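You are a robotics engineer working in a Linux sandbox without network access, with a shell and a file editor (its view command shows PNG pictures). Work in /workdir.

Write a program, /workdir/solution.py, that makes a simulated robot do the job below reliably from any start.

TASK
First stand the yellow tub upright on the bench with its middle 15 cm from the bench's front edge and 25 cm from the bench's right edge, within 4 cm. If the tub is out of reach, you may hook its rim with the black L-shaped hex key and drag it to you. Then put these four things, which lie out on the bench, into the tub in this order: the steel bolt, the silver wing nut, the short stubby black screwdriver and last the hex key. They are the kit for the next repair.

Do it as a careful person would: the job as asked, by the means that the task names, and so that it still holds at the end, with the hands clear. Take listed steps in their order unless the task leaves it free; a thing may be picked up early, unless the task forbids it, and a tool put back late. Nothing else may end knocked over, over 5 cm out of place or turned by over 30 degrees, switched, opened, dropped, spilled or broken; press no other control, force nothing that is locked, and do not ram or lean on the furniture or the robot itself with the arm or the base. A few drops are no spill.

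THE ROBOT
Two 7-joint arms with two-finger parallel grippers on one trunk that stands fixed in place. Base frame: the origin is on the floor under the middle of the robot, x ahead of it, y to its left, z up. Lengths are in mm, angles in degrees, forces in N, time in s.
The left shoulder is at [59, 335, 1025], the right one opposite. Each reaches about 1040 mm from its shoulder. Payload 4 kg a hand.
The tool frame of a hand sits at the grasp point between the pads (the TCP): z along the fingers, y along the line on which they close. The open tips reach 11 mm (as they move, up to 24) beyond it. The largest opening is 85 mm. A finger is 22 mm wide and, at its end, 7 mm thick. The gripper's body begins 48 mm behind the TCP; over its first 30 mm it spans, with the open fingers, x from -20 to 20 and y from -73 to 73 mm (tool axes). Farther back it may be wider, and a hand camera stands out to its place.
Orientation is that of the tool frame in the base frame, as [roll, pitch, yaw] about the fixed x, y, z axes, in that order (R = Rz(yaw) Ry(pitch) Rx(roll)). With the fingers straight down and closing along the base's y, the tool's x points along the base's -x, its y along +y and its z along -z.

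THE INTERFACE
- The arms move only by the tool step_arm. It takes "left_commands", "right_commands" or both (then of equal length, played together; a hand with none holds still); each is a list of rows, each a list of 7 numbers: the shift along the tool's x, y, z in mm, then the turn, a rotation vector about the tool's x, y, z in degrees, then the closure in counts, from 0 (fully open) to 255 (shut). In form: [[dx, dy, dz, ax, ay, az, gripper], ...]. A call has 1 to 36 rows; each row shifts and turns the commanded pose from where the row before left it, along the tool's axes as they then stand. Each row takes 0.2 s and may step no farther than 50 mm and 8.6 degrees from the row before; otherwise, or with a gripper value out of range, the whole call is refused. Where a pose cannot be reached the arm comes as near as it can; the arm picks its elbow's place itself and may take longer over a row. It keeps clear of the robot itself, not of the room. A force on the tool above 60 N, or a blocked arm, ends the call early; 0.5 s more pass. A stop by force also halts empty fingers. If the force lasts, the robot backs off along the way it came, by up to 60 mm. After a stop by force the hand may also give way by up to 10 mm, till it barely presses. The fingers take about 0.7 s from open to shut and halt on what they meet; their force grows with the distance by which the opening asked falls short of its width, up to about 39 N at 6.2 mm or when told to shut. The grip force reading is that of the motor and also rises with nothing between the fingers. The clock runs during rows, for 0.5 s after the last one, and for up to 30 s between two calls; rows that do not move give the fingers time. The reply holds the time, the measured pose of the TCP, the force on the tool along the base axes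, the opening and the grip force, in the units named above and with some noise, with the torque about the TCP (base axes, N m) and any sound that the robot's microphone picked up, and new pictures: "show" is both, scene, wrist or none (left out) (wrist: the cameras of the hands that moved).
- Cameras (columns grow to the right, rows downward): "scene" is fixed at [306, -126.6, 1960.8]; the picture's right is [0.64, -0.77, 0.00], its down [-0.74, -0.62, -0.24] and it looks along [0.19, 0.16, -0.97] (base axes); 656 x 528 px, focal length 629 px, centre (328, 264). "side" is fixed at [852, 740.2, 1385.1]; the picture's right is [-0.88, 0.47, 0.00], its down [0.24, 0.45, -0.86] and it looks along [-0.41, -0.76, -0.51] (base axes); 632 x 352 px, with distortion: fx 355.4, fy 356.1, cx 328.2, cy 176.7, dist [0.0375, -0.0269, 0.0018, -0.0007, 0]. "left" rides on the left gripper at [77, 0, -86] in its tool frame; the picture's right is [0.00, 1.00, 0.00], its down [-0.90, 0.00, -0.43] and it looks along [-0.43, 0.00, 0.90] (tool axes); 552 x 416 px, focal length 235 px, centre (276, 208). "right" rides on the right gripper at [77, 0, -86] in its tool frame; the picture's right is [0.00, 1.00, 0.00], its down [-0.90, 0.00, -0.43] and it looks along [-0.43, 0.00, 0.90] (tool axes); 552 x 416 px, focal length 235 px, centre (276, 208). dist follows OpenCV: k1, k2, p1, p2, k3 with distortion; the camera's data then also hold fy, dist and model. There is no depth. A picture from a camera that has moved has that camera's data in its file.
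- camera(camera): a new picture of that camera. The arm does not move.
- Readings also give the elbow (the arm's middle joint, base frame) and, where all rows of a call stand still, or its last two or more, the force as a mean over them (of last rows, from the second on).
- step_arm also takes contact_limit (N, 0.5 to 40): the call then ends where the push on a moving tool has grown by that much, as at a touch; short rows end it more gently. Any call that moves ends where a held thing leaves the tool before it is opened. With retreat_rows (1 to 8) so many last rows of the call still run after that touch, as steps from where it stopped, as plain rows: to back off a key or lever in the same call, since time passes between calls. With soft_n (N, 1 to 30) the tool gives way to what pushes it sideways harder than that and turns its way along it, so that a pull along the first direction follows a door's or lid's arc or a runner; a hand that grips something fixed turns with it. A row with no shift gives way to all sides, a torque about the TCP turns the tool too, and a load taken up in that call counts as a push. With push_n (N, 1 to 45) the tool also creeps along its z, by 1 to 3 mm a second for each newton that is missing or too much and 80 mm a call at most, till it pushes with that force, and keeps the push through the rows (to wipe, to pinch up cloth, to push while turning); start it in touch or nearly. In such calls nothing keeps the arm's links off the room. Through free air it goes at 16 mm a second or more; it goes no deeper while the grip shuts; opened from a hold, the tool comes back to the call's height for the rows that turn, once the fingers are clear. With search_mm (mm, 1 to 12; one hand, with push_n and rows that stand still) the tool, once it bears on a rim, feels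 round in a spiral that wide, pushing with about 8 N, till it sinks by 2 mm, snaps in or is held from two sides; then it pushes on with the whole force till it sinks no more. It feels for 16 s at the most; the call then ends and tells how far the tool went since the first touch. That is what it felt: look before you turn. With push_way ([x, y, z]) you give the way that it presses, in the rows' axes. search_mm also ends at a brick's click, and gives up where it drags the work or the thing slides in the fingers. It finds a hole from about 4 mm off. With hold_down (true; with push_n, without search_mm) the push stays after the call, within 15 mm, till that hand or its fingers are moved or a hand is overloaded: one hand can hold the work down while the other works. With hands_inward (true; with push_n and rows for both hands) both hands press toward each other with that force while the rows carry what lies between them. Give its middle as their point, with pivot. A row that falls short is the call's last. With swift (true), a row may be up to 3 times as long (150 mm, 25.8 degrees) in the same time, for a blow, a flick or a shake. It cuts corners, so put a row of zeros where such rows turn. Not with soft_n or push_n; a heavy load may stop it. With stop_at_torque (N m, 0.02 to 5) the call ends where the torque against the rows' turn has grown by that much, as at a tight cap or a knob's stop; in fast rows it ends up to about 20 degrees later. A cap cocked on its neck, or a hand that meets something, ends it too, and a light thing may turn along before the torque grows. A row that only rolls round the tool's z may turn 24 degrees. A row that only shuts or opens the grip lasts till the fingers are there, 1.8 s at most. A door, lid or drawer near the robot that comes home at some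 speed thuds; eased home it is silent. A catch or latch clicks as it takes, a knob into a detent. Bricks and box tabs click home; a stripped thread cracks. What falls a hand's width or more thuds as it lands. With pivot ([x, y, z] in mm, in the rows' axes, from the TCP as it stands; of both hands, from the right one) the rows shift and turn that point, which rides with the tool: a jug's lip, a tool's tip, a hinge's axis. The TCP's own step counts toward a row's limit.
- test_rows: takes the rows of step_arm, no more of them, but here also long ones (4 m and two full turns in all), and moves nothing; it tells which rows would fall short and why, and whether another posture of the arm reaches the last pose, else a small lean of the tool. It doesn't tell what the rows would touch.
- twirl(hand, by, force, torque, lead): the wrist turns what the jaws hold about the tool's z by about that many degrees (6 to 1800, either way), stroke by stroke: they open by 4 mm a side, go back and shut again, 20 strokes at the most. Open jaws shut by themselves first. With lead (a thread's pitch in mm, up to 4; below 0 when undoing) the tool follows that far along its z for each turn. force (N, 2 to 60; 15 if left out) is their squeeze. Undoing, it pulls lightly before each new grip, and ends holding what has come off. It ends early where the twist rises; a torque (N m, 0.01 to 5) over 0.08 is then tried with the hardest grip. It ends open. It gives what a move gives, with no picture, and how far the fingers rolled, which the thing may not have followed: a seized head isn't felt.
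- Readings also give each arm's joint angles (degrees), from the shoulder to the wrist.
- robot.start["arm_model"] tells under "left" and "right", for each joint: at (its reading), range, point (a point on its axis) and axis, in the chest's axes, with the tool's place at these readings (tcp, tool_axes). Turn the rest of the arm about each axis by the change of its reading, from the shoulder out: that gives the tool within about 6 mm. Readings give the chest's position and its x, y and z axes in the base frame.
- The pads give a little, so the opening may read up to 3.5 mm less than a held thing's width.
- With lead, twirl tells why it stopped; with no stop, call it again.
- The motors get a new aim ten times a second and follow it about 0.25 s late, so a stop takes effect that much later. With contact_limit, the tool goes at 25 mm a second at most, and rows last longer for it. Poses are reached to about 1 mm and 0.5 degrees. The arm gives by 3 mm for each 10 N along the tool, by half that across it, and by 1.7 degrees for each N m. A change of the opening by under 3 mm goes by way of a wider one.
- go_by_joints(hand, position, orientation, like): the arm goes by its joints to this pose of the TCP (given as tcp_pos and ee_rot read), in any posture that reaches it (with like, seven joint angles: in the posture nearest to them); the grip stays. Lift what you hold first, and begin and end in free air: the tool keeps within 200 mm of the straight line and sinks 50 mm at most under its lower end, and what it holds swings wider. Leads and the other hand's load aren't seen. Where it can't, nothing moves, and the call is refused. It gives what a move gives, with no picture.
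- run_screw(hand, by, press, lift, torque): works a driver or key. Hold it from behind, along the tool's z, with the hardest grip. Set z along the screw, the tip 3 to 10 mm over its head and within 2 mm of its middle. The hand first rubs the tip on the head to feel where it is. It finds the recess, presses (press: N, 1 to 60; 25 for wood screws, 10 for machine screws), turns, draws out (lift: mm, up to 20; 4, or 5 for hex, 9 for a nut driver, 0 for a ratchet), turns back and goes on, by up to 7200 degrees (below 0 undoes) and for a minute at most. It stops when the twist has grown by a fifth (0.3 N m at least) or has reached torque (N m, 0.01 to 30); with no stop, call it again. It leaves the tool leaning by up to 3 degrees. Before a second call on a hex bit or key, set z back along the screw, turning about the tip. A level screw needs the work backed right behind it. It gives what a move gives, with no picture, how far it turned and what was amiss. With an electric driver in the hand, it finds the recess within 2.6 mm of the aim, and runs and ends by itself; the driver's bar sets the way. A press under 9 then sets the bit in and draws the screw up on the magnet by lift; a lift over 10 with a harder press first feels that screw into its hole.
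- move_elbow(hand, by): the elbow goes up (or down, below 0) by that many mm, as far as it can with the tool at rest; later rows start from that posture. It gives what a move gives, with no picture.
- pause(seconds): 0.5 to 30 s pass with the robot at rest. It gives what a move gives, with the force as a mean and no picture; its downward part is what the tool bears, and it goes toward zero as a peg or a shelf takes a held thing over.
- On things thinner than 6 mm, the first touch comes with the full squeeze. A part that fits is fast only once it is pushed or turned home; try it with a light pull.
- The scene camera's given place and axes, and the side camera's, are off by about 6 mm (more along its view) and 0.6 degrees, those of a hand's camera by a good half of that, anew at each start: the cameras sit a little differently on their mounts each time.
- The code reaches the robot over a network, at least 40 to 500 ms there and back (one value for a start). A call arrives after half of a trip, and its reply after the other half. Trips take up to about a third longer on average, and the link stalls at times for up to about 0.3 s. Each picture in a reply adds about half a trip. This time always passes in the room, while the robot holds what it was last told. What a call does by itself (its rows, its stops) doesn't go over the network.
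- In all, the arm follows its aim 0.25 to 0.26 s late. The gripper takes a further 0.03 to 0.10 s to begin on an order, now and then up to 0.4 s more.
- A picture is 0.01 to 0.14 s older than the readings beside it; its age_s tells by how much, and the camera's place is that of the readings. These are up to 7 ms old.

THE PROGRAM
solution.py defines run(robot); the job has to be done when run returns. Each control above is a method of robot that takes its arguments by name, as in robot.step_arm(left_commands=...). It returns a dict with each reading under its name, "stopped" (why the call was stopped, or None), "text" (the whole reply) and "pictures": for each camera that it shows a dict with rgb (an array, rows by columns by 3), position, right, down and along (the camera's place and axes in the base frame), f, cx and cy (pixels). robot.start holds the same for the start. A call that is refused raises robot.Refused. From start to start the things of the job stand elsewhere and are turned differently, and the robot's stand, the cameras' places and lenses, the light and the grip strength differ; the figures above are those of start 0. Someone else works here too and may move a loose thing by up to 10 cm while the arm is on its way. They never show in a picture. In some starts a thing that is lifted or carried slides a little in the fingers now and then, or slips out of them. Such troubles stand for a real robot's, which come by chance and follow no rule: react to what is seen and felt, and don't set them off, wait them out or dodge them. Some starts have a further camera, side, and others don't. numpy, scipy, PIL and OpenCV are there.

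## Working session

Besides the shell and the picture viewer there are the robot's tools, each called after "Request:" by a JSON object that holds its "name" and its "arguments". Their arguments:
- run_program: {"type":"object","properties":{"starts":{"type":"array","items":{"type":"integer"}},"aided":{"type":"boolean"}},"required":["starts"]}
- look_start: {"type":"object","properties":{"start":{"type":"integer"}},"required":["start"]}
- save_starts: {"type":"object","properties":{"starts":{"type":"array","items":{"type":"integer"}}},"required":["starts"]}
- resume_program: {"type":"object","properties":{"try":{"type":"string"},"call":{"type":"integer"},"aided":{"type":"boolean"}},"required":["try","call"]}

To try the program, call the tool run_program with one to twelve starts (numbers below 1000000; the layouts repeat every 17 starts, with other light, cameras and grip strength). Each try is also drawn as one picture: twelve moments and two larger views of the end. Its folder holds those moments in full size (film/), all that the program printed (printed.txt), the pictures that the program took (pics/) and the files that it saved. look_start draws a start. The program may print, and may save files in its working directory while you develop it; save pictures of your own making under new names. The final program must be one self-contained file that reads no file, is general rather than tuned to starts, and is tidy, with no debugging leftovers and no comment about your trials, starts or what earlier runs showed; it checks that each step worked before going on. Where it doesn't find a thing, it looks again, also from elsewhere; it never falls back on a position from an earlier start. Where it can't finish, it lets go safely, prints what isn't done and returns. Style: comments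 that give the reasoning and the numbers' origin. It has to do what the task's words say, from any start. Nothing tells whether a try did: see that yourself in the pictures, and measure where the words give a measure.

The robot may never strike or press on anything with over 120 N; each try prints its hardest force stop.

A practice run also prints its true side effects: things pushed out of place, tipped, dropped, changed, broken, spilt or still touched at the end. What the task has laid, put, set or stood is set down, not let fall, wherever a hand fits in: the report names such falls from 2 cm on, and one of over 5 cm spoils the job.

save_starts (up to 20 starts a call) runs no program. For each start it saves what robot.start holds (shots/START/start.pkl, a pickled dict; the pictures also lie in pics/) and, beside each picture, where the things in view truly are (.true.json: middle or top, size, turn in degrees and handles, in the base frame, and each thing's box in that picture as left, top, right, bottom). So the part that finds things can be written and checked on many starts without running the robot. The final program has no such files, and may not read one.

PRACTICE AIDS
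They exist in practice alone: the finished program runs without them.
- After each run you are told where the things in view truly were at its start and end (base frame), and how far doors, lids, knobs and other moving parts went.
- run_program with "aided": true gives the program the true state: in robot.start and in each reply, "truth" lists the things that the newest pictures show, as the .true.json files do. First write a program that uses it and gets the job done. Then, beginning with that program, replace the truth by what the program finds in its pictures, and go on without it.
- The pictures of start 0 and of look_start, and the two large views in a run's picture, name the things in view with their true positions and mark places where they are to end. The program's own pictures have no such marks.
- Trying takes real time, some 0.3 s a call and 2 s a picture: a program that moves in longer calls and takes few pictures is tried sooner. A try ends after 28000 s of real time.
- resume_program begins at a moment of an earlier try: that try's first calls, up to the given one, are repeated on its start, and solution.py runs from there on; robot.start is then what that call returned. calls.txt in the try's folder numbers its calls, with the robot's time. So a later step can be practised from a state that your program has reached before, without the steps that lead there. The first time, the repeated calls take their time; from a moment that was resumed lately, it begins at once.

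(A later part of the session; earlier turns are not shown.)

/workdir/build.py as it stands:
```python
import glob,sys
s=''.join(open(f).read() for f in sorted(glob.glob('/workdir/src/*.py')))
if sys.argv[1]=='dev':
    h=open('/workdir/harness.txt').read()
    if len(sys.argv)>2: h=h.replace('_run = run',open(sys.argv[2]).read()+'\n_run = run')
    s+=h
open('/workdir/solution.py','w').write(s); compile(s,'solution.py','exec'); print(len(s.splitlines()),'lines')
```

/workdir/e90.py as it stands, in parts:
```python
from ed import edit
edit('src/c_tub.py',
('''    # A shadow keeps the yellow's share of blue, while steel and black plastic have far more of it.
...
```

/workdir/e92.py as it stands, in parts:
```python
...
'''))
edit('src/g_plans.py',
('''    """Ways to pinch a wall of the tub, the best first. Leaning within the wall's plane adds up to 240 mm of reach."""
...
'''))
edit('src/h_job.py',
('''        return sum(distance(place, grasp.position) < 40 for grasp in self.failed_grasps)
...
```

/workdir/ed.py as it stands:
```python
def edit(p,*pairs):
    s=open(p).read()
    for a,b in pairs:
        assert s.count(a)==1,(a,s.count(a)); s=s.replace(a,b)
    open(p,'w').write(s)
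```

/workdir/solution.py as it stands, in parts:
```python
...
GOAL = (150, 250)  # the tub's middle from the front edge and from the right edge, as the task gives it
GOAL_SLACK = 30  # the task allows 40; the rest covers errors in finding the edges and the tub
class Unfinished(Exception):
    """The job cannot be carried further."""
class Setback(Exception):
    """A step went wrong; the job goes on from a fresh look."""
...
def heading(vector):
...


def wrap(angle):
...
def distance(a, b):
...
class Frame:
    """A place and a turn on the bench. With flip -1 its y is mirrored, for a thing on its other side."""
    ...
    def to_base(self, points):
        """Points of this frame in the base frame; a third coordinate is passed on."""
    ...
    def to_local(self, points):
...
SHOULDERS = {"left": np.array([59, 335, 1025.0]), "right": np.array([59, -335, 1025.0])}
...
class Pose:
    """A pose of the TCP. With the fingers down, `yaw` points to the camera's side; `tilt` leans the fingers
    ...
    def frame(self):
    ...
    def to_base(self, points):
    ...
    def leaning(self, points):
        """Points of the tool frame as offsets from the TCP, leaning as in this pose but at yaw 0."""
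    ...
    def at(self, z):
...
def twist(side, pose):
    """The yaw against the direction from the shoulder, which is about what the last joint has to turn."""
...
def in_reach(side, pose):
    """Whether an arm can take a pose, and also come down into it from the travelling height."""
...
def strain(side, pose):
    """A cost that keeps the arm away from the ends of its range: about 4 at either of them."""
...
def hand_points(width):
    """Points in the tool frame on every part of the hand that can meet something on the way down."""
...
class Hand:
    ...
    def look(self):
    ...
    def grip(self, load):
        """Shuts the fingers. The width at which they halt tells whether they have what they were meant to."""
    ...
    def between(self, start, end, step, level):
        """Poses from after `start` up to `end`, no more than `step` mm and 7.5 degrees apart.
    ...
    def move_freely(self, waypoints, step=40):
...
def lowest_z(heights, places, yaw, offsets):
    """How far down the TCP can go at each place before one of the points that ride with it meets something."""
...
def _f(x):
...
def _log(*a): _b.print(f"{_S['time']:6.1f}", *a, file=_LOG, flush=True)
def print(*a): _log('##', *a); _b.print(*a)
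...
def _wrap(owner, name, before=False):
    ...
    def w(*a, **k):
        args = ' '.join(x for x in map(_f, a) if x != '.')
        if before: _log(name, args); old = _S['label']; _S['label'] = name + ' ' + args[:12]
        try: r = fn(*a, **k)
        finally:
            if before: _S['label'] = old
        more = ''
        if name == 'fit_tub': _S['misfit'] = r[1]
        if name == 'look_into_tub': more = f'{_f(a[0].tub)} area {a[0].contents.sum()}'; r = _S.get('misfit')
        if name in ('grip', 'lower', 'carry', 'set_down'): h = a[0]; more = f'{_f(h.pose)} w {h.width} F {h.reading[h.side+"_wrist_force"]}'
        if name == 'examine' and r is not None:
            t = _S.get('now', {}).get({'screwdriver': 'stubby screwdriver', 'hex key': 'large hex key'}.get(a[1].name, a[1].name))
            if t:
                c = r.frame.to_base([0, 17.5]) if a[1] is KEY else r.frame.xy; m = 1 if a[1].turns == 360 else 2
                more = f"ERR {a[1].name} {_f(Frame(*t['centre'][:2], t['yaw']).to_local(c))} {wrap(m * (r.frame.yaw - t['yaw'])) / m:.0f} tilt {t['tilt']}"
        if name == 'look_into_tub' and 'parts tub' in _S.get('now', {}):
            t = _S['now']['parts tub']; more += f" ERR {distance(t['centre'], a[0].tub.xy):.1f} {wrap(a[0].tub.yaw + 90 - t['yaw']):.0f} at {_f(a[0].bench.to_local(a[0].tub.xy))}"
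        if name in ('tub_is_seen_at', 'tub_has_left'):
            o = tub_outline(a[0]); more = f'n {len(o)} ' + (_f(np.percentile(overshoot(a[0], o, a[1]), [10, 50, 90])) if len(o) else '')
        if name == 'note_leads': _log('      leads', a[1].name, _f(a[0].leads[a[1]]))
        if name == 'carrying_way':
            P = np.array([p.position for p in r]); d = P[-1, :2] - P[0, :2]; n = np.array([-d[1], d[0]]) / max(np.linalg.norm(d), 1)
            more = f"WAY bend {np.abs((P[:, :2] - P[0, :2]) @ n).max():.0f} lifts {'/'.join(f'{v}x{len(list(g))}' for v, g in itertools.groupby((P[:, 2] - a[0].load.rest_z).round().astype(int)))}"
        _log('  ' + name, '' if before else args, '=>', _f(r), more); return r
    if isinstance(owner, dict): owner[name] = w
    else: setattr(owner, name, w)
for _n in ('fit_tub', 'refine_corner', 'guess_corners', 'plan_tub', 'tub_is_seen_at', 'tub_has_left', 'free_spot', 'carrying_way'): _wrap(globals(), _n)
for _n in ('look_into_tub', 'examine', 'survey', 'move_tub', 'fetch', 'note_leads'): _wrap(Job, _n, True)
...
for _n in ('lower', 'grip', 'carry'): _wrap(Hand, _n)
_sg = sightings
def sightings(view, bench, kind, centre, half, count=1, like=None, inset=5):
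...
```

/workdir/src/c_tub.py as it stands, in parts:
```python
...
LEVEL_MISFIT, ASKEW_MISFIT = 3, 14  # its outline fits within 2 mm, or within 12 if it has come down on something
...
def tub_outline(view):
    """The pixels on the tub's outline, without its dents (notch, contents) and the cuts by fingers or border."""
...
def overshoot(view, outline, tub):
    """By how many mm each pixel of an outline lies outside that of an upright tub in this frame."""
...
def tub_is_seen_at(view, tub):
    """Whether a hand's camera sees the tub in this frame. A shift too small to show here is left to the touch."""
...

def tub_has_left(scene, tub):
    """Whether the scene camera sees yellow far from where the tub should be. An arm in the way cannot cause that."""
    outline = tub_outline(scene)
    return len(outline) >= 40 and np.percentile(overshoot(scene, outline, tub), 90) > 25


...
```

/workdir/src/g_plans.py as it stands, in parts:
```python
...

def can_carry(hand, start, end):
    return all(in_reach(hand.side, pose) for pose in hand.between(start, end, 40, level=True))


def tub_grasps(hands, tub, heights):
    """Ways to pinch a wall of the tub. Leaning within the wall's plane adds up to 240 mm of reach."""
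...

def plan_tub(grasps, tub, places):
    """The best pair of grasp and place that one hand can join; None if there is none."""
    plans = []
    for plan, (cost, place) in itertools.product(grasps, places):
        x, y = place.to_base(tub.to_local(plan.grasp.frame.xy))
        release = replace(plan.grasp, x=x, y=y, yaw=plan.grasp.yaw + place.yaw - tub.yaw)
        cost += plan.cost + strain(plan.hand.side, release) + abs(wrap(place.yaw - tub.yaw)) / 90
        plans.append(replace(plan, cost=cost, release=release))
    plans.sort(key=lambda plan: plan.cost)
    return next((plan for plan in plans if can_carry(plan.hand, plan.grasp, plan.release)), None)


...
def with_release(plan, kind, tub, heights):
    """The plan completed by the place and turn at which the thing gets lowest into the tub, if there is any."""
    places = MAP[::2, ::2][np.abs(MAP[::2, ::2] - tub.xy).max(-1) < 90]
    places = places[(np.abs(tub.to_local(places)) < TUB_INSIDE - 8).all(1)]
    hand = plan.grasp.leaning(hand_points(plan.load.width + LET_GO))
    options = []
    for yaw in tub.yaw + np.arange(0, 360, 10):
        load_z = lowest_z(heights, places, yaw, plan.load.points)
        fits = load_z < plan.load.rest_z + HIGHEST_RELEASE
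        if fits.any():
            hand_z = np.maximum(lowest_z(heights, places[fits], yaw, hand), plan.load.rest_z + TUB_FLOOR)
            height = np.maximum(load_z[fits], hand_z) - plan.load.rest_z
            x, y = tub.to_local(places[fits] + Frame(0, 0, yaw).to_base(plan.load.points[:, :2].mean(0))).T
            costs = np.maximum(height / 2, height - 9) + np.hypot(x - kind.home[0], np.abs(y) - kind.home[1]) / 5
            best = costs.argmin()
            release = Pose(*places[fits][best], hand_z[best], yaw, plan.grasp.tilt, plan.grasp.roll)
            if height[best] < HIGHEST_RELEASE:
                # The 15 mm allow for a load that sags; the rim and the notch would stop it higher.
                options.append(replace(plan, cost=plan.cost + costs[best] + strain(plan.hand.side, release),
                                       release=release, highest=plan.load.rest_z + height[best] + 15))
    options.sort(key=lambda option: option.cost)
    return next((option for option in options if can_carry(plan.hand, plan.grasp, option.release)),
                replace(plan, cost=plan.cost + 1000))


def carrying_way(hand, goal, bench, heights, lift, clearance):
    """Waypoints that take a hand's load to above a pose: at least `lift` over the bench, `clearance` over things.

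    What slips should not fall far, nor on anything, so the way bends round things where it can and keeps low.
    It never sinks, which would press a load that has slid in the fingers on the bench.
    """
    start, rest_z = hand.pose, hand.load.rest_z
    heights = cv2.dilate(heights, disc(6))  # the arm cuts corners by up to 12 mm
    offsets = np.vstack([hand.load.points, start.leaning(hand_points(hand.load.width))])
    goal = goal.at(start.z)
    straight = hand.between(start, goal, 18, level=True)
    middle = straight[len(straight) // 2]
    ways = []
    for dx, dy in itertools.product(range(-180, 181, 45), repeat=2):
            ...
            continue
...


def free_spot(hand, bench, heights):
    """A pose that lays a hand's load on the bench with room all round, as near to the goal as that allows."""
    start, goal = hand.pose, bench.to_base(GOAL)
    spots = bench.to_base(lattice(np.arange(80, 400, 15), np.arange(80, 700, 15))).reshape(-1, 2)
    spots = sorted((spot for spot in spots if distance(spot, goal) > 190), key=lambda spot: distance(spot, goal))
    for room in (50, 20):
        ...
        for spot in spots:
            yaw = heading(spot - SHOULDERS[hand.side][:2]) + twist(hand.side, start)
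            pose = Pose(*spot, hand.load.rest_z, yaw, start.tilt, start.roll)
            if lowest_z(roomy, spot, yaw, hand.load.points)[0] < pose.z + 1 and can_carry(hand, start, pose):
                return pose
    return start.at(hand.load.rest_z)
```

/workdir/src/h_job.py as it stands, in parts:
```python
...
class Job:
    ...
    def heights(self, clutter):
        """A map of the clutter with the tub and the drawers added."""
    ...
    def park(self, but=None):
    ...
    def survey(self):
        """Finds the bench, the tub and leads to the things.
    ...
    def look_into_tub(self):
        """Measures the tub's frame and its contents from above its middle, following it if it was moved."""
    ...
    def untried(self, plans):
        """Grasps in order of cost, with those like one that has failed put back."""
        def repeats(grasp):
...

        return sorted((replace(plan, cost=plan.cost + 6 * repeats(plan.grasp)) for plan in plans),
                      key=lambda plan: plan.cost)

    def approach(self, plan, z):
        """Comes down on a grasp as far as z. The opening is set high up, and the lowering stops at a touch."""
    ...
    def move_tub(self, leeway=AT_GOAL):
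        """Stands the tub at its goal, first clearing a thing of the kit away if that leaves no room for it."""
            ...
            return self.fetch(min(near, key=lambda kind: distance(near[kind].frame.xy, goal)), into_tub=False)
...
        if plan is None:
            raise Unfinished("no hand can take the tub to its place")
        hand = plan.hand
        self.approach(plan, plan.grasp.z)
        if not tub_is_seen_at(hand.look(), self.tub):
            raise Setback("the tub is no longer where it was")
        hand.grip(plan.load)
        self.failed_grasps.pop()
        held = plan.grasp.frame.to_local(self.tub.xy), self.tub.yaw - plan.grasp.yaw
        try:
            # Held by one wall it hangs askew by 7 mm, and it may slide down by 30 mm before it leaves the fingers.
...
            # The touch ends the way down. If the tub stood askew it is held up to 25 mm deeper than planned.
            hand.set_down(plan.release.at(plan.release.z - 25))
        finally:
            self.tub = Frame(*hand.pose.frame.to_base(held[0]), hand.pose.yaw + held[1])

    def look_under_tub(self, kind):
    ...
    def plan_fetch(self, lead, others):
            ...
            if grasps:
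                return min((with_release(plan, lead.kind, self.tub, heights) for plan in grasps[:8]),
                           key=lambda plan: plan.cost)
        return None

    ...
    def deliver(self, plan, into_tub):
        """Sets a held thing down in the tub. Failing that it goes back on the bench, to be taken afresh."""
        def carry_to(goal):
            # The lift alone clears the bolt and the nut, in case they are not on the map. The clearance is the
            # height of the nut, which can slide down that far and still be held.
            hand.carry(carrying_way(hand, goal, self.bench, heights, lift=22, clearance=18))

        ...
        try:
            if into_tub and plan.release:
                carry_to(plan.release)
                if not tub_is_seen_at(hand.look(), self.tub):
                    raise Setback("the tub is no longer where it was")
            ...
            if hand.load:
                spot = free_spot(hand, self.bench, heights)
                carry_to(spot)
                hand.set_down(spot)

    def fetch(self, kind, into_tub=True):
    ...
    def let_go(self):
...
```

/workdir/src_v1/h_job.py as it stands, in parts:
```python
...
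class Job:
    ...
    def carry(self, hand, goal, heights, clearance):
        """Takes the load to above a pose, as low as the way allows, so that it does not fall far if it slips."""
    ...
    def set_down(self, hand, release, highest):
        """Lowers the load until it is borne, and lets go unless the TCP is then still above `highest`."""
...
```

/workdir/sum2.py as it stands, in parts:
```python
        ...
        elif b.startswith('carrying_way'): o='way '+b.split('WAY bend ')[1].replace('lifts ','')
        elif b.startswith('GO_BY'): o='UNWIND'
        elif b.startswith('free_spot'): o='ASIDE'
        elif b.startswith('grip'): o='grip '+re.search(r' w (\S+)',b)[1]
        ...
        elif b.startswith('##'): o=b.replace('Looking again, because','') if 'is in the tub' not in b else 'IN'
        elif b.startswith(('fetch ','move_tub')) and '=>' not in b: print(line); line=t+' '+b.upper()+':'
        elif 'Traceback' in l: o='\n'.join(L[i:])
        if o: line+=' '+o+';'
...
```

```bash
cd /workdir && cat > e93.py <<'EOF'
from ed import edit
edit('src/g_plans.py',
('''def plan_tub(grasps, tub, places):
    """The best pair of grasp and place that one hand can join; None if there is none."""
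    plans = []
    for plan, (cost, place) in itertools.product(grasps, places):
        x, y = place.to_base(tub.to_local(plan.grasp.frame.xy))
        release = replace(plan.grasp, x=x, y=y, yaw=plan.grasp.yaw + place.yaw - tub.yaw)
        cost += plan.cost + strain(plan.hand.side, release) + abs(wrap(place.yaw - tub.yaw)) / 90
        plans.append(replace(plan, cost=cost, release=release))
    plans.sort(key=lambda plan: plan.cost)
    return next((plan for plan in plans if can_carry(plan.hand, plan.grasp, plan.release)), None)
''','''def tub_plans(grasps, tub, places):
    """For each place the best of the grasps by which a hand can take the tub there, if any can."""
    for cost, place in places:
        plans = []
        for plan in grasps:
            x, y = place.to_base(tub.to_local(plan.grasp.frame.xy))
            release = replace(plan.grasp, x=x, y=y, yaw=plan.grasp.yaw + place.yaw - tub.yaw)
            effort = strain(plan.hand.side, release) + abs(wrap(place.yaw - tub.yaw)) / 90
            plans.append(replace(plan, cost=plan.cost + cost + effort, release=release))
        yield from itertools.islice(filter(can_carry, by_cost(plans)), 1)
'''),
('''def can_carry(hand, start, end):
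    return all(in_reach(hand.side, pose) for pose in hand.between(start, end, 40, level=True))
''','''def by_cost(plans):
    return sorted(plans, key=lambda plan: plan.cost)


def can_carry(plan):
    return all(in_reach(plan.hand.side, pose) for pose in plan.hand.between(plan.grasp, plan.release, 40, level=True))
'''),
('''    options.sort(key=lambda option: option.cost)
    return next((option for option in options if can_carry(plan.hand, plan.grasp, option.release)),
                replace(plan, cost=plan.cost + 1000))
''','''    return next(filter(can_carry, by_cost(options)), replace(plan, cost=plan.cost + 1000))
'''),
('''def carrying_way(hand, goal, bench, heights, lift, clearance):
    """Waypoints that take a hand's load to above a pose: at least `lift` over the bench, `clearance` over things.
''','''def carrying_way(plan, bench, heights, lift, clearance):
    """Waypoints from a grasp to above its release, at least `lift` over the bench and `clearance` over things.
'''),
('''    start, rest_z = hand.pose, hand.load.rest_z
''','''    hand, start, goal, rest_z = plan.hand, plan.grasp, plan.release.at(plan.grasp.z), plan.load.rest_z
'''),
('''    offsets = np.vstack([hand.load.points, start.leaning(hand_points(hand.load.width))])
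    goal = goal.at(start.z)
''','''    offsets = np.vstack([plan.load.points, start.leaning(hand_points(plan.load.width))])
'''),
('''def free_spot(hand, bench, heights):
    """A pose that lays a hand's load on the bench with room all round, as near to the goal as that allows."""
    start, goal = hand.pose, bench.to_base(GOAL)
''','''def laying_aside(plan, bench, heights):
    """The plan changed so that its load goes on the bench with room all round, as near to the goal as that allows."""
    side, start, load, goal = plan.hand.side, plan.grasp, plan.load, bench.to_base(GOAL)
'''),
('''            yaw = heading(spot - SHOULDERS[hand.side][:2]) + twist(hand.side, start)
            pose = Pose(*spot, hand.load.rest_z, yaw, start.tilt, start.roll)
            if lowest_z(roomy, spot, yaw, hand.load.points)[0] < pose.z + 1 and can_carry(hand, start, pose):
                return pose
    return start.at(hand.load.rest_z)
''','''            yaw = heading(spot - SHOULDERS[side][:2]) + twist(side, start)
            aside = replace(plan, release=Pose(*spot, load.rest_z, yaw, start.tilt, start.roll), highest=np.inf)
            if lowest_z(roomy, spot, yaw, load.points)[0] < load.rest_z + 1 and can_carry(aside):
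                return aside
    return replace(plan, release=start.at(load.rest_z), highest=np.inf)
'''))
edit('src/c_tub.py',
('''def tub_has_left(scene, tub):
''','''def tub_has_sunk(view, tub, lift):
    """Whether the camera of the hand that carries the tub sees it much smaller than it should be at that lift."""
    view = copy.copy(view)
    view.eye = view.eye - (0, 0, lift)
    outline = tub_outline(view)
    return len(outline) >= 40 and np.percentile(overshoot(view, outline, tub), 20) < -ASKEW_MISFIT


def tub_has_left(scene, tub):
'''))
edit('src/h_job.py',
('''        return sorted((replace(plan, cost=plan.cost + 6 * repeats(plan.grasp)) for plan in plans),
                      key=lambda plan: plan.cost)
''','''        return by_cost(replace(plan, cost=plan.cost + 6 * repeats(plan.grasp)) for plan in plans)
'''),
('''        plan = plan_tub(self.untried(tub_grasps(self.hands, self.tub, self.heights(clutter))), self.tub, places)
        if plan is None:
            raise Unfinished("no hand can take the tub to its place")
        hand = plan.hand
        self.approach(plan, plan.grasp.z)
        if not tub_is_seen_at(hand.look(), self.tub):
            raise Setback("the tub is no longer where it was")
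        hand.grip(plan.load)
        self.failed_grasps.pop()
        held = plan.grasp.frame.to_local(self.tub.xy), self.tub.yaw - plan.grasp.yaw
        try:
            # Held by one wall it hangs askew by 7 mm, and it may slide down by 30 mm before it leaves the fingers.
            hand.carry(carrying_way(hand, plan.release, self.bench, clutter, lift=12, clearance=38))
            # The touch ends the way down. If the tub stood askew it is held up to 25 mm deeper than planned.
            hand.set_down(plan.release.at(plan.release.z - 25))
        finally:
            self.tub = Frame(*hand.pose.frame.to_base(held[0]), hand.pose.yaw + held[1])
''','''        grasps = self.untried(tub_grasps(self.hands, self.tub, self.heights(clutter)))
        # Held by one wall it hangs askew by 7 mm, and it may slide down by 30 mm before it leaves the fingers.
        ways = {plan: carrying_way(plan, self.bench, clutter, lift=12, clearance=38)
                for plan in by_cost(tub_plans(grasps, self.tub, places))[:12]}
        if not ways:
            raise Unfinished("no hand can take the tub to its place")
        plan = min(ways, key=lambda plan: plan.cost + np.mean([pose.z for pose in ways[plan]]) - plan.grasp.z)
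        self.approach(plan, plan.grasp.z)
        if not tub_is_seen_at(plan.hand.look(), self.tub):
            raise Setback("the tub is no longer where it was")
        plan.hand.grip(plan.load)
        self.failed_grasps.pop()
        self.carry_tub(plan, ways[plan])
        # The touch ends the way down. If the tub stood askew it is held up to 25 mm deeper than planned.
        plan.hand.set_down(plan.release.at(plan.release.z - 25))

    def carry_tub(self, plan, way):
        """Follows a way with the tub, and keeps its frame up to date.

        A tub that slides down can stay caught by its rim and drag along what is under it. So where the way is raised
        to pass over things, it is looked at after every two waypoints, which are 36 mm.
        """
        hand, middle, turn = plan.hand, plan.grasp.frame.to_local(self.tub.xy), self.tub.yaw - plan.grasp.yaw
        stops = [count for count in range(1, len(way), 2) if way[count].z > plan.grasp.z + 20]
        for first, last in zip([0, *stops], [*stops, None]):
            try:
                hand.carry(way[first:last])
            finally:
                self.tub = Frame(*hand.pose.frame.to_base(middle), hand.pose.yaw + turn)
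            if last and tub_has_sunk(hand.look(), self.tub, hand.pose.z - plan.grasp.z):
                raise Setback("the tub has slid down in the fingers")
'''),
('''                return min((with_release(plan, lead.kind, self.tub, heights) for plan in grasps[:8]),
                           key=lambda plan: plan.cost)
''','''                return by_cost(with_release(plan, lead.kind, self.tub, heights) for plan in grasps[:8])[0]
'''),
('''        def carry_to(goal):
''','''        def carry(plan):
'''),
('''carrying_way(hand, goal, self.bench, heights, lift=22''','''carrying_way(plan, self.bench, heights, lift=22'''),
('''                carry_to(plan.release)
''','''                carry(plan)
'''),
('''                spot = free_spot(hand, self.bench, heights)
                carry_to(spot)
                hand.set_down(spot)
''','''                aside = laying_aside(replace(plan, grasp=hand.pose), self.bench, heights)
                carry(aside)
                hand.set_down(aside.release)
'''))
edit('src/g_plans.py',(", start.tilt, start.roll), highest=np.inf)",", start.tilt, start.roll))"),
("release=start.at(load.rest_z), highest=np.inf)","release=start.at(load.rest_z))"))
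h=open('harness.txt').read()
h=h.replace("'guess_corners', 'plan_tub', 'tub_is_seen_at', 'tub_has_left', 'free_spot', 'carrying_way')","'guess_corners', 'tub_is_seen_at', 'tub_has_left', 'laying_aside', 'tub_has_sunk')")
a=h.index("        if name == 'carrying_way':"); b=h.index("        _log('  ' + name")
h=h[:a]+"""        if name == 'tub_has_sunk':
            v = copy.copy(a[0]); v.eye = v.eye - (0, 0, a[2]); o = tub_outline(v); more = f'n {len(o)} ' + (_f(np.percentile(overshoot(v, o, a[1]), [10, 20, 50, 90])) if len(o) else '')
"""+h[b:]
h=h.replace("_sg = sightings","""def _way(r, rest_z):
    P = np.array([p.position for p in r]); d = P[-1, :2] - P[0, :2]; n = np.array([-d[1], d[0]]) / max(np.linalg.norm(d), 1)
    _log(f"  carrying_way WAY bend {np.abs((P[:, :2] - P[0, :2]) @ n).max():.0f} lifts {'/'.join(f'{v}x{len(list(g))}' for v, g in itertools.groupby((P[:, 2] - rest_z).round().astype(int)))}")
_ct = Job.carry_tub; _hc = Hand.carry; _ap = Job.approach
def _carry_tub(s, plan, way): _way(way, plan.load.rest_z); return _ct(s, plan, way)
def _hcarry(s, way):
    if s.load.width != 3: _way(way, s.load.rest_z)
    return _hc(s, way)
def _approach(s, plan, z):
    if plan.load.width == 3: _log('  plan_tub =>', _f(plan))
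    return _ap(s, plan, z)
Job.carry_tub = _carry_tub; Hand.carry = _hcarry; Job.approach = _approach
_sg = sightings""")
open('harness.txt','w').write(h)
s=open('sum2.py').read()
s=s.replace("b.startswith('free_spot')","b.startswith('laying_aside')").replace("        elif b.startswith('GO_BY')","        elif b.startswith('tub_has_sunk'): o='hang '+(b.split('[')[-1].split()[1] if ' n 0' not in b else 'none')\n        elif b.startswith('GO_BY')")
s=s.replace("    print(line)\n","    print(line)\n") 
open('sum2.py','w').write(s)
EOF
python3 e93.py && python3 build.py final && awk 'length>120{print FILENAME": "FNR": "length}' solution.py
cat > hook_g.py <<'EOF'
_grip = Hand.grip; _UP = []
def _g(h, load):
    up = _UP.pop(0) if _UP else 0
    if up: h.move_freely([h.pose.at(h.pose.z + up)])
    _grip(h, load); _log('## UP', up)
Hand.grip = _g
def run(robot):
    J = Job(robot); J.survey(); _UP.extend([27, 20, 10] if int(robot.start['left_tcp_pos'][0]) % 2 else [24, 29, 15])
    keep = tub_has_sunk
    for i in range(6):
        def sunk(*a):
            r = keep(*a); _S['k'] = _S.get('k', 0) + 1; return r or (_S['k'] % 2 == 0 and i < 3)
        globals()['tub_has_sunk'] = sunk
        try:
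            J.let_go(); J.look_into_tub()
            if distance(J.tub.xy, J.bench.to_base(GOAL)) < GOAL_SLACK: break
            J.move_tub()
        except Setback as e: print(f'Looking again, because {e}')
    J.let_go(); J.park()
EOF
python3 build.py dev hook_g.py
```

```text
1536 lines
1668 lines
```

Request:
{"name": "run_program", "arguments": {"starts": [91,96,99,79], "aided": true}}

```text
start 91: the program ran to its end; ended at 362 s after 145 calls; force stops 0; side effects: none; picture: runs/032_start91/film.png
truly, at the start (base frame, mm): parts tub middle [848.0, -176.0, 835.0], turned 89.0 degrees; work bench top [800.0, 600.0, 800.0], turned -90.0 degrees; bolt middle [693.0, -77.0, 809.0], turned -58.0 degrees; wing nut middle [517.0, 276.0, 810.0], turned -108.0 degrees; stubby screwdriver middle [515.0, -149.0, 816.0], turned 80.0 degrees; large hex key middle [630.0, 249.0, 804.0], turned -164.0 degrees; fan plug middle [716.0, 314.0, 807.0], turned 11.0 degrees; fan lock ring middle [715.0, 325.0, 808.0], turned to 360.0 degrees (shut 0.0, open 360.0)
truly, at the end (base frame, mm): parts tub middle [545.0, 11.0, 835.0], turned 80.0 degrees; work bench top [800.0, 600.0, 800.0], turned -90.0 degrees; bolt middle [693.0, -77.0, 809.0], turned -58.0 degrees; wing nut middle [517.0, 276.0, 810.0], turned -108.0 degrees; stubby screwdriver middle [515.0, -149.0, 816.0], turned 80.0 degrees; large hex key middle [630.0, 249.0, 804.0], turned -164.0 degrees
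truly, parts that move: fan lock ring turns from 0 (shut) to 360 (open) degrees: 360 at the start, 360 to 360 on the way, 360 at the end; fan rotor turns from 0 (shut) to 360 (open) degrees: -0 at the start, -0 to -0 on the way, -0 at the end; sensor housing slides from 0 (shut) to 0 (open) mm: 0 at the start, 0 to 0 on the way, 0 at the end; heater lock ring turns from 0 (shut) to 360 (open) degrees: 0 at the start, 0 to 0 on the way, 0 at the end; power button slides from 0 (shut) to 1 (open) mm: -0 at the start, -0 to -0 on the way, -0 at the end; settings button slides from 0 (shut) to 1 (open) mm: -0 at the start, -0 to -0 on the way, -0 at the end; down arrow button slides from 0 (shut) to 1 (open) mm: -0 at the start, -0 to -0 on the way, -0 at the end; bottom right small parts cabinet drawer slides from 0 (shut) to 125 (open) mm: 0 at the start, 0 to 0 on the way, 0 at the end
Looking again, because the tub has slid down in the fingers
Looking again, because the tub has slid down in the fingers
Looking again, because the tub has slid down in the fingers

start 96: the program ran to its end; ended at 342 s after 145 calls; force stops 0; side effects: none; picture: runs/032_start96/film.png
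truly, at the start (base frame, mm): parts tub middle [710.0, -194.0, 835.0], turned -16.0 degrees; bolt middle [461.0, 193.0, 809.0], turned 166.0 degrees; wing nut middle [437.0, 249.0, 810.0], turned -93.0 degrees; stubby screwdriver middle [550.0, -204.0, 816.0], turned 25.0 degrees; large hex key middle [374.0, 163.0, 804.0], turned 109.0 degrees; fan plug middle [616.0, 264.0, 807.0], turned 11.0 degrees; fan lock ring middle [615.0, 275.0, 808.0], turned to 360.0 degrees (shut 0.0, open 360.0); pencil middle [654.0, -62.0, 804.0], turned -4.0 degrees
truly, at the end (base frame, mm): parts tub middle [460.0, -52.0, 835.0], turned -20.0 degrees; bolt middle [461.0, 193.0, 809.0], turned 166.0 degrees; wing nut middle [437.0, 249.0, 810.0], turned -93.0 degrees; stubby screwdriver middle [550.0, -204.0, 816.0], turned 25.0 degrees; large hex key middle [374.0, 163.0, 804.0], turned 109.0 degrees; down arrow button middle [663.0, 575.0, 855.0], slid to -0.0 (shut 0.0, open 1.0); heater lead middle [645.0, 622.0, 805.0]; power button middle [663.0, 523.0, 855.0], slid to -0.0 (shut 0.0, open 1.0); up arrow button middle [678.0, 575.0, 855.0], slid to -0.0 (shut 0.0, open 1.0); settings button middle [678.0, 523.0, 855.0], slid to -0.0 (shut 0.0, open 1.0); thermostat middle [670.0, 550.0, 828.0], turned -90.0 degrees; heater lock ring middle [664.0, 498.0, 832.0], turned to 0.0 degrees (shut 0.0, open 360.0); heater plug middle [664.0, 487.0, 832.0], turned 104.0 degrees
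truly, parts that move: fan lock ring turns from 0 (shut) to 360 (open) degrees: 360 at the start, 360 to 360 on the way, 360 at the end; heater lock ring turns from 0 (shut) to 360 (open) degrees: 0 at the start, 0 to 0 on the way, 0 at the end; fan rotor turns from 0 (shut) to 360 (open) degrees: -0 at the start, -0 to -0 on the way, -0 at the end; bottom third small parts cabinet drawer slides from 0 (shut) to 125 (open) mm: 0 at the start, 0 to 0 on the way, 0 at the end; third third small parts cabinet drawer slides from 0 (shut) to 125 (open) mm: 0 at the start, 0 to 0 on the way, 0 at the end; sensor housing slides from 0 (shut) to 0 (open) mm: 0 at the start, 0 to 0 on the way, 0 at the end; power button slides from 0 (shut) to 1 (open) mm: -0 at the start, -0 to -0 on the way, -0 at the end; settings button slides from 0 (shut) to 1 (open) mm: -0 at the start, -0 to -0 on the way, -0 at the end
Looking again, because the tub has slid down in the fingers
Looking again, because the fingers halted at 0.1 mm instead of 3 mm
Looking again, because the tub has slid down in the fingers

start 99: the program ran to its end; ended at 197 s after 67 calls; force stops 0; side effects: none; picture: runs/032_start99/film.png
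truly, at the start (base frame, mm): parts tub middle [780.0, -176.0, 835.0], turned 54.0 degrees; bolt middle [660.0, -34.0, 809.0], turned 33.0 degrees; wing nut middle [569.0, 250.0, 810.0], turned 42.0 degrees; stubby screwdriver middle [504.0, -194.0, 816.0], turned -51.0 degrees; large hex key middle [501.0, 363.0, 804.0], turned -124.0 degrees; fan plug middle [666.0, 314.0, 807.0], turned 11.0 degrees; fan lock ring middle [665.0, 325.0, 808.0], turned to 360.0 degrees (shut 0.0, open 360.0)
truly, at the end (base frame, mm): parts tub middle [501.0, 2.0, 835.0], turned 70.0 degrees; work bench top [750.0, 600.0, 800.0], turned -90.0 degrees; bolt middle [660.0, -34.0, 809.0], turned 33.0 degrees; wing nut middle [569.0, 250.0, 810.0], turned 42.0 degrees; stubby screwdriver middle [504.0, -194.0, 816.0], turned -51.0 degrees; large hex key middle [501.0, 363.0, 804.0], turned -124.0 degrees; down arrow button middle [713.0, 625.0, 855.0], slid to -0.0 (shut 0.0, open 1.0); power button middle [713.0, 573.0, 855.0], slid to -0.0 (shut 0.0, open 1.0)
truly, parts that move: fan lock ring turns from 0 (shut) to 360 (open) degrees: 360 at the start, 360 to 360 on the way, 360 at the end; fan rotor turns from 0 (shut) to 360 (open) degrees: -0 at the start, -0 to -0 on the way, -0 at the end; bottom third small parts cabinet drawer slides from 0 (shut) to 125 (open) mm: 0 at the start, 0 to 0 on the way, 0 at the end; bottom right small parts cabinet drawer slides from 0 (shut) to 125 (open) mm: 0 at the start, 0 to 0 on the way, 0 at the end; third third small parts cabinet drawer slides from 0 (shut) to 125 (open) mm: 0 at the start, 0 to 0 on the way, 0 at the end; third right small parts cabinet drawer slides from 0 (shut) to 125 (open) mm: 0 at the start, 0 to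 0 on the way, 0 at the end; bottom second small parts cabinet drawer slides from 0 (shut) to 125 (open) mm: 0 at the start, 0 to 0 on the way, 0 at the end; heater lock ring turns from 0 (shut) to 360 (open) degrees: 0 at the start, 0 to 0 on the way, 0 at the end
Looking again, because the tub is no longer where it was

start 79: the program ran to its end; ended at 329 s after 150 calls; force stops 0; side effects: none; picture: runs/032_start79/film.png
truly, at the start (base frame, mm): parts tub middle [710.0, -194.0, 835.0], turned -16.0 degrees; work bench top [700.0, 550.0, 800.0], turned -90.0 degrees; bolt middle [461.0, 193.0, 809.0], turned 166.0 degrees; wing nut middle [437.0, 249.0, 810.0], turned -93.0 degrees; stubby screwdriver middle [550.0, -204.0, 816.0], turned 25.0 degrees; large hex key middle [374.0, 163.0, 804.0], turned 109.0 degrees; fan plug middle [616.0, 264.0, 807.0], turned 11.0 degrees; fan lock ring middle [615.0, 275.0, 808.0], turned to 360.0 degrees (shut 0.0, open 360.0); pencil middle [654.0, -62.0, 804.0], turned -4.0 degrees
truly, at the end (base frame, mm): parts tub middle [458.0, -50.0, 835.0], turned -20.0 degrees; work bench top [700.0, 550.0, 800.0], turned -90.0 degrees; bolt middle [461.0, 193.0, 809.0], turned 166.0 degrees; wing nut middle [437.0, 249.0, 810.0], turned -93.0 degrees; stubby screwdriver middle [550.0, -204.0, 816.0], turned 25.0 degrees; large hex key middle [374.0, 163.0, 804.0], turned 109.0 degrees; down arrow button middle [663.0, 575.0, 855.0], slid to -0.0 (shut 0.0, open 1.0); heater lead middle [645.0, 622.0, 805.0]; power button middle [663.0, 523.0, 855.0], slid to -0.0 (shut 0.0, open 1.0); up arrow button middle [678.0, 575.0, 855.0], slid to -0.0 (shut 0.0, open 1.0); settings button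 middle [678.0, 523.0, 855.0], slid to -0.0 (shut 0.0, open 1.0); thermostat middle [670.0, 550.0, 828.0], turned -90.0 degrees; heater lock ring middle [664.0, 498.0, 832.0], turned to 0.0 degrees (shut 0.0, open 360.0); heater plug middle [664.0, 487.0, 832.0], turned 104.0 degrees
truly, parts that move: fan lock ring turns from 0 (shut) to 360 (open) degrees: 360 at the start, 360 to 360 on the way, 360 at the end; heater lock ring turns from 0 (shut) to 360 (open) degrees: 0 at the start, 0 to 0 on the way, 0 at the end; fan rotor turns from 0 (shut) to 360 (open) degrees: -0 at the start, -0 to -0 on the way, -0 at the end; sensor housing slides from 0 (shut) to 0 (open) mm: 0 at the start, 0 to 0 on the way, 0 at the end; unit button slides from 0 (shut) to 2 (open) mm: -0 at the start, -0 to -0 on the way, -0 at the end; power button slides from 0 (shut) to 1 (open) mm: -0 at the start, -0 to -0 on the way, -0 at the end; settings button slides from 0 (shut) to 1 (open) mm: -0 at the start, -0 to -0 on the way, -0 at the end; down arrow button slides from 0 (shut) to 1 (open) mm: -0 at the start, -0 to -0 on the way, -0 at the end
Looking again, because the right arm did not reach its pose
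Looking again, because the tub has slid down in the fingers
Looking again, because the tub has slid down in the fingers
```

```bash
cd /workdir && for r in runs/032_*; do echo == $r; grep "plan_tub\|WAY\|has_sunk\|## \|TRUTH parts\|TRUTH pencil" $r/log.txt | awk '/TRUTH parts/{t=$0; sub(/.*tilt/,"tilt",t); next} /has_sunk/{s=$0; sub(/.*\) /,"",s); print "     lift",s,t; next} {print substr($0,1,130)}'; done
```

```text
== runs/032_start79
   0.0       TRUTH pencil [654, -62, 804] -4.0 tilt 0 [800.0, 808.0]
  99.4   plan_tub => Plan(4.8 right P(665,-180,864.0|74,0,0) open 36 w 3 -> P(415,-32,864.0|70,0,0))
 127.6 ## UP 27
 127.6   carrying_way WAY bend 39 lifts 12x2/56x17
 130.5 ## Looking again, because the right arm did not reach its pose
 150.6   plan_tub => Plan(4.6 right P(642,-158,864.0|74,0,0) open 36 w 3 -> P(415,-32,864.0|70,0,0))
 176.0 ## UP 20
 176.0   carrying_way WAY bend 39 lifts 56x17
     lift 56 => True n 494 [-21.8 -20.4 -1.99 -0.67] tilt 3 [830.0, 906.0]
 179.7 ## Looking again, because the tub has slid down in the fingers
 202.0   plan_tub => Plan(4.6 right P(643,-158,864.0|74,0,0) open 36 w 3 -> P(415,-32,864.0|70,0,0))
 229.3 ## UP 10
 229.3   carrying_way WAY bend 44 lifts 56x18
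     lift 56 => False n 525 [-14.6 -13.5 -3.2 0.09] tilt 3 [839.0, 915.0]
 233.2 ## Looking again, because the tub has slid down in the fingers
 257.4   plan_tub => Plan(4.6 right P(644,-158,864.0|73,0,0) open 36 w 3 -> P(415,-32,864.0|70,0,0))
 284.9 ## UP 0
 284.9   carrying_way WAY bend 44 lifts 56x18
     lift 56 => False n 518 [-3.2 -2.8 -2.2 -0.10] tilt 3 [852.0, 927.0]
     lift 56 => False n 516 [-2.8 -2.5 -1.96 0.20] tilt 2 [853.0, 928.0]
     lift 56 => False n 493 [-2.6 -2.3 -2.1 0.01] tilt 3 [851.0, 928.0]
     lift 56 => False n 519 [-3.3 -2.9 -2.3 0.34] tilt 3 [852.0, 927.0]
     lift 56 => False n 517 [-4.4 -3.8 -1.80 0.10] tilt 3 [852.0, 928.0]
     lift 56 => False n 513 [-3.4 -2.9 -1.93 0.35] tilt 3 [852.0, 928.0]
     lift 56 => False n 512 [-3.2 -2.8 -2.2 -0.32] tilt 3 [852.0, 927.0]
     lift 56 => False n 514 [-3.1 -2.7 -1.84 -0.07] tilt 2 [853.0, 928.0]
     lift 56 => False n 512 [-3.5 -3.1 -1.94 -0.08] tilt 3 [852.0, 927.0]
== runs/032_start91
  24.6       TRUTH pencil [823, -12, 804] -4.0 tilt 0 [800.0, 808.0]
 108.0   plan_tub => Plan(18.2 right P(820,-128,863.6|-1,20,0) open 36 w 3 -> P(552,-40,863.6|150,20,0))
 140.4 ## UP 24
 140.4   carrying_way WAY bend 43 lifts 12x8/56x15
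     lift 55 => True n 356 [-23.3 -22.7 -21.2 1.17] tilt 4 [824.0, 904.0]
 146.6 ## Looking again, because the tub has slid down in the fingers
 170.3   plan_tub => Plan(12.5 right P(747,-98,863.9|53,10,0) open 36 w 3 -> P(563,59,863.9|-20,10,0))
 198.0 ## UP 29
 198.0   carrying_way WAY bend 5 lifts 56x2/72x15
     lift 56 => True n 273 [-35 -34 -14.0 4.6] tilt 9 [812.0, 899.0]
 201.1 ## Looking again, because the tub has slid down in the fingers
 223.0   plan_tub => Plan(12.6 right P(750,-98,863.9|53,10,0) open 36 w 3 -> P(563,59,863.9|-20,10,0))
 250.7 ## UP 15
 250.7   carrying_way WAY bend 5 lifts 56x2/72x15
     lift 56 => True n 291 [-17.7 -17.2 -10.4 0.01] tilt 3 [834.0, 911.0]
 255.4 ## Looking again, because the tub has slid down in the fingers
 276.9   plan_tub => Plan(14.0 right P(737,-117,863.9|53,10,0) open 36 w 3 -> P(526,61,863.9|-10,10,0))
 307.9 ## UP 0
 307.9   carrying_way WAY bend 74 lifts 12x6/56x1/72x14
     lift 56 => False n 335 [-2.6 -2.5 -2.2 1.42] tilt 3 [852.0, 928.0]
     lift 71 => False n 332 [-3.1 -3.0 -2.5 1.42] tilt 3 [867.0, 942.0]
     lift 72 => False n 333 [-1.82 -1.70 -1.48 0.83] tilt 3 [868.0, 943.0]
     lift 72 => False n 331 [-2.7 -2.5 -2.1 1.27] tilt 3 [869.0, 943.0]
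     lift 72 => False n 347 [-3.4 -3.3 -1.89 1.17] tilt 2 [867.0, 942.0]
     lift 72 => False n 332 [-3.3 -3.2 -2.6 0.95] tilt 3 [867.0, 943.0]
     lift 71 => False n 332 [-3.7 -3.6 -2.0 1.47] tilt 3 [867.0, 942.0]
== runs/032_start96
   0.0       TRUTH pencil [654, -62, 804] -4.0 tilt 0 [800.0, 808.0]
 103.3   plan_tub => Plan(5.0 right P(664,-181,864.0|74,0,0) open 36 w 3 -> P(430,-15,864.0|40,0,0))
 133.1 ## UP 24
 133.1   carrying_way WAY bend 37 lifts 12x2/56x16
     lift 56 => True n 512 [-29.1 -26.7 -0.47 2.6] tilt 3 [827.0, 903.0]
 137.4 ## Looking again, because the tub has slid down in the fingers
 159.8   plan_tub => Plan(4.5 right P(641,-156,864.0|71,0,0) open 36 w 3 -> P(416,-35,864.0|70,0,0))
 188.1 ## Looking again, because the fingers halted at 0.1 mm instead of 3 mm
 207.4   plan_tub => Plan(5.3 right P(633,-179,864.0|71,0,0) open 36 w 3 -> P(408,-58,864.0|70,0,0))
 235.8 ## UP 15
 235.8   carrying_way WAY bend 21 lifts 56x16
     lift 56 => True n 260 [-22.2 -21.4 -18.6 2.8] tilt 3 [836.0, 911.0]
 240.1 ## Looking again, because the tub has slid down in the fingers
 264.2   plan_tub => Plan(5.3 right P(635,-176,864.0|71,0,0) open 36 w 3 -> P(408,-58,864.0|70,0,0))
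 293.0 ## UP 0
 293.0   carrying_way WAY bend 21 lifts 56x16
     lift 56 => False n 183 [-7.6 -7.0 0.70 2.3] tilt 4 [845.0, 927.0]
     lift 57 => False n 165 [-7.5 -6.9 0.55 2.9] tilt 4 [847.0, 929.0]
     lift 56 => False n 175 [-7.1 -6.4 0.56 2.5] tilt 4 [847.0, 928.0]
     lift 56 => False n 176 [-8.3 -7.6 0.64 2.6] tilt 4 [846.0, 928.0]
     lift 57 => False n 170 [-6.6 -6.1 0.45 2.5] tilt 3 [848.0, 928.0]
     lift 56 => False n 174 [-7.4 -6.7 0.23 2.2] tilt 4 [846.0, 928.0]
     lift 57 => False n 176 [-6.8 -6.2 0.62 2.6] tilt 3 [848.0, 928.0]
     lift 56 => False n 176 [-7.9 -7.3 0.47 2.4] tilt 4 [846.0, 928.0]
== runs/032_start99
  22.4       TRUTH pencil [792, -12, 804] -4.0 tilt 0 [800.0, 808.0]
  99.2   plan_tub => Plan(10.3 right P(751,-214,863.9|-36,10,0) open 36 w 3 -> P(487,-41,863.9|-10,10,0))
 126.2 ## Looking again, because the tub is no longer where it was
 144.6   plan_tub => Plan(8.3 right P(675,-211,864.0|-34,0,0) open 36 w 3 -> P(480,-44,864.0|-20,0,0))
 173.2 ## UP 24
 173.2   carrying_way WAY bend 59 lifts 12x18
```

```bash
cd /workdir && python3 build.py dev && wc -l solution.py src/*.py && ls runs | tail -5
```

```text
1648 lines
  1648 solution.py
   158 src/a_base.py
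    62 src/b_bench.py
    90 src/c_tub.py
   213 src/d_things.py
   334 src/e_hand.py
    85 src/f_relief.py
   186 src/g_plans.py
   408 src/h_job.py
  3184 total
031_start95
032_start79
032_start91
032_start96
032_start99
```

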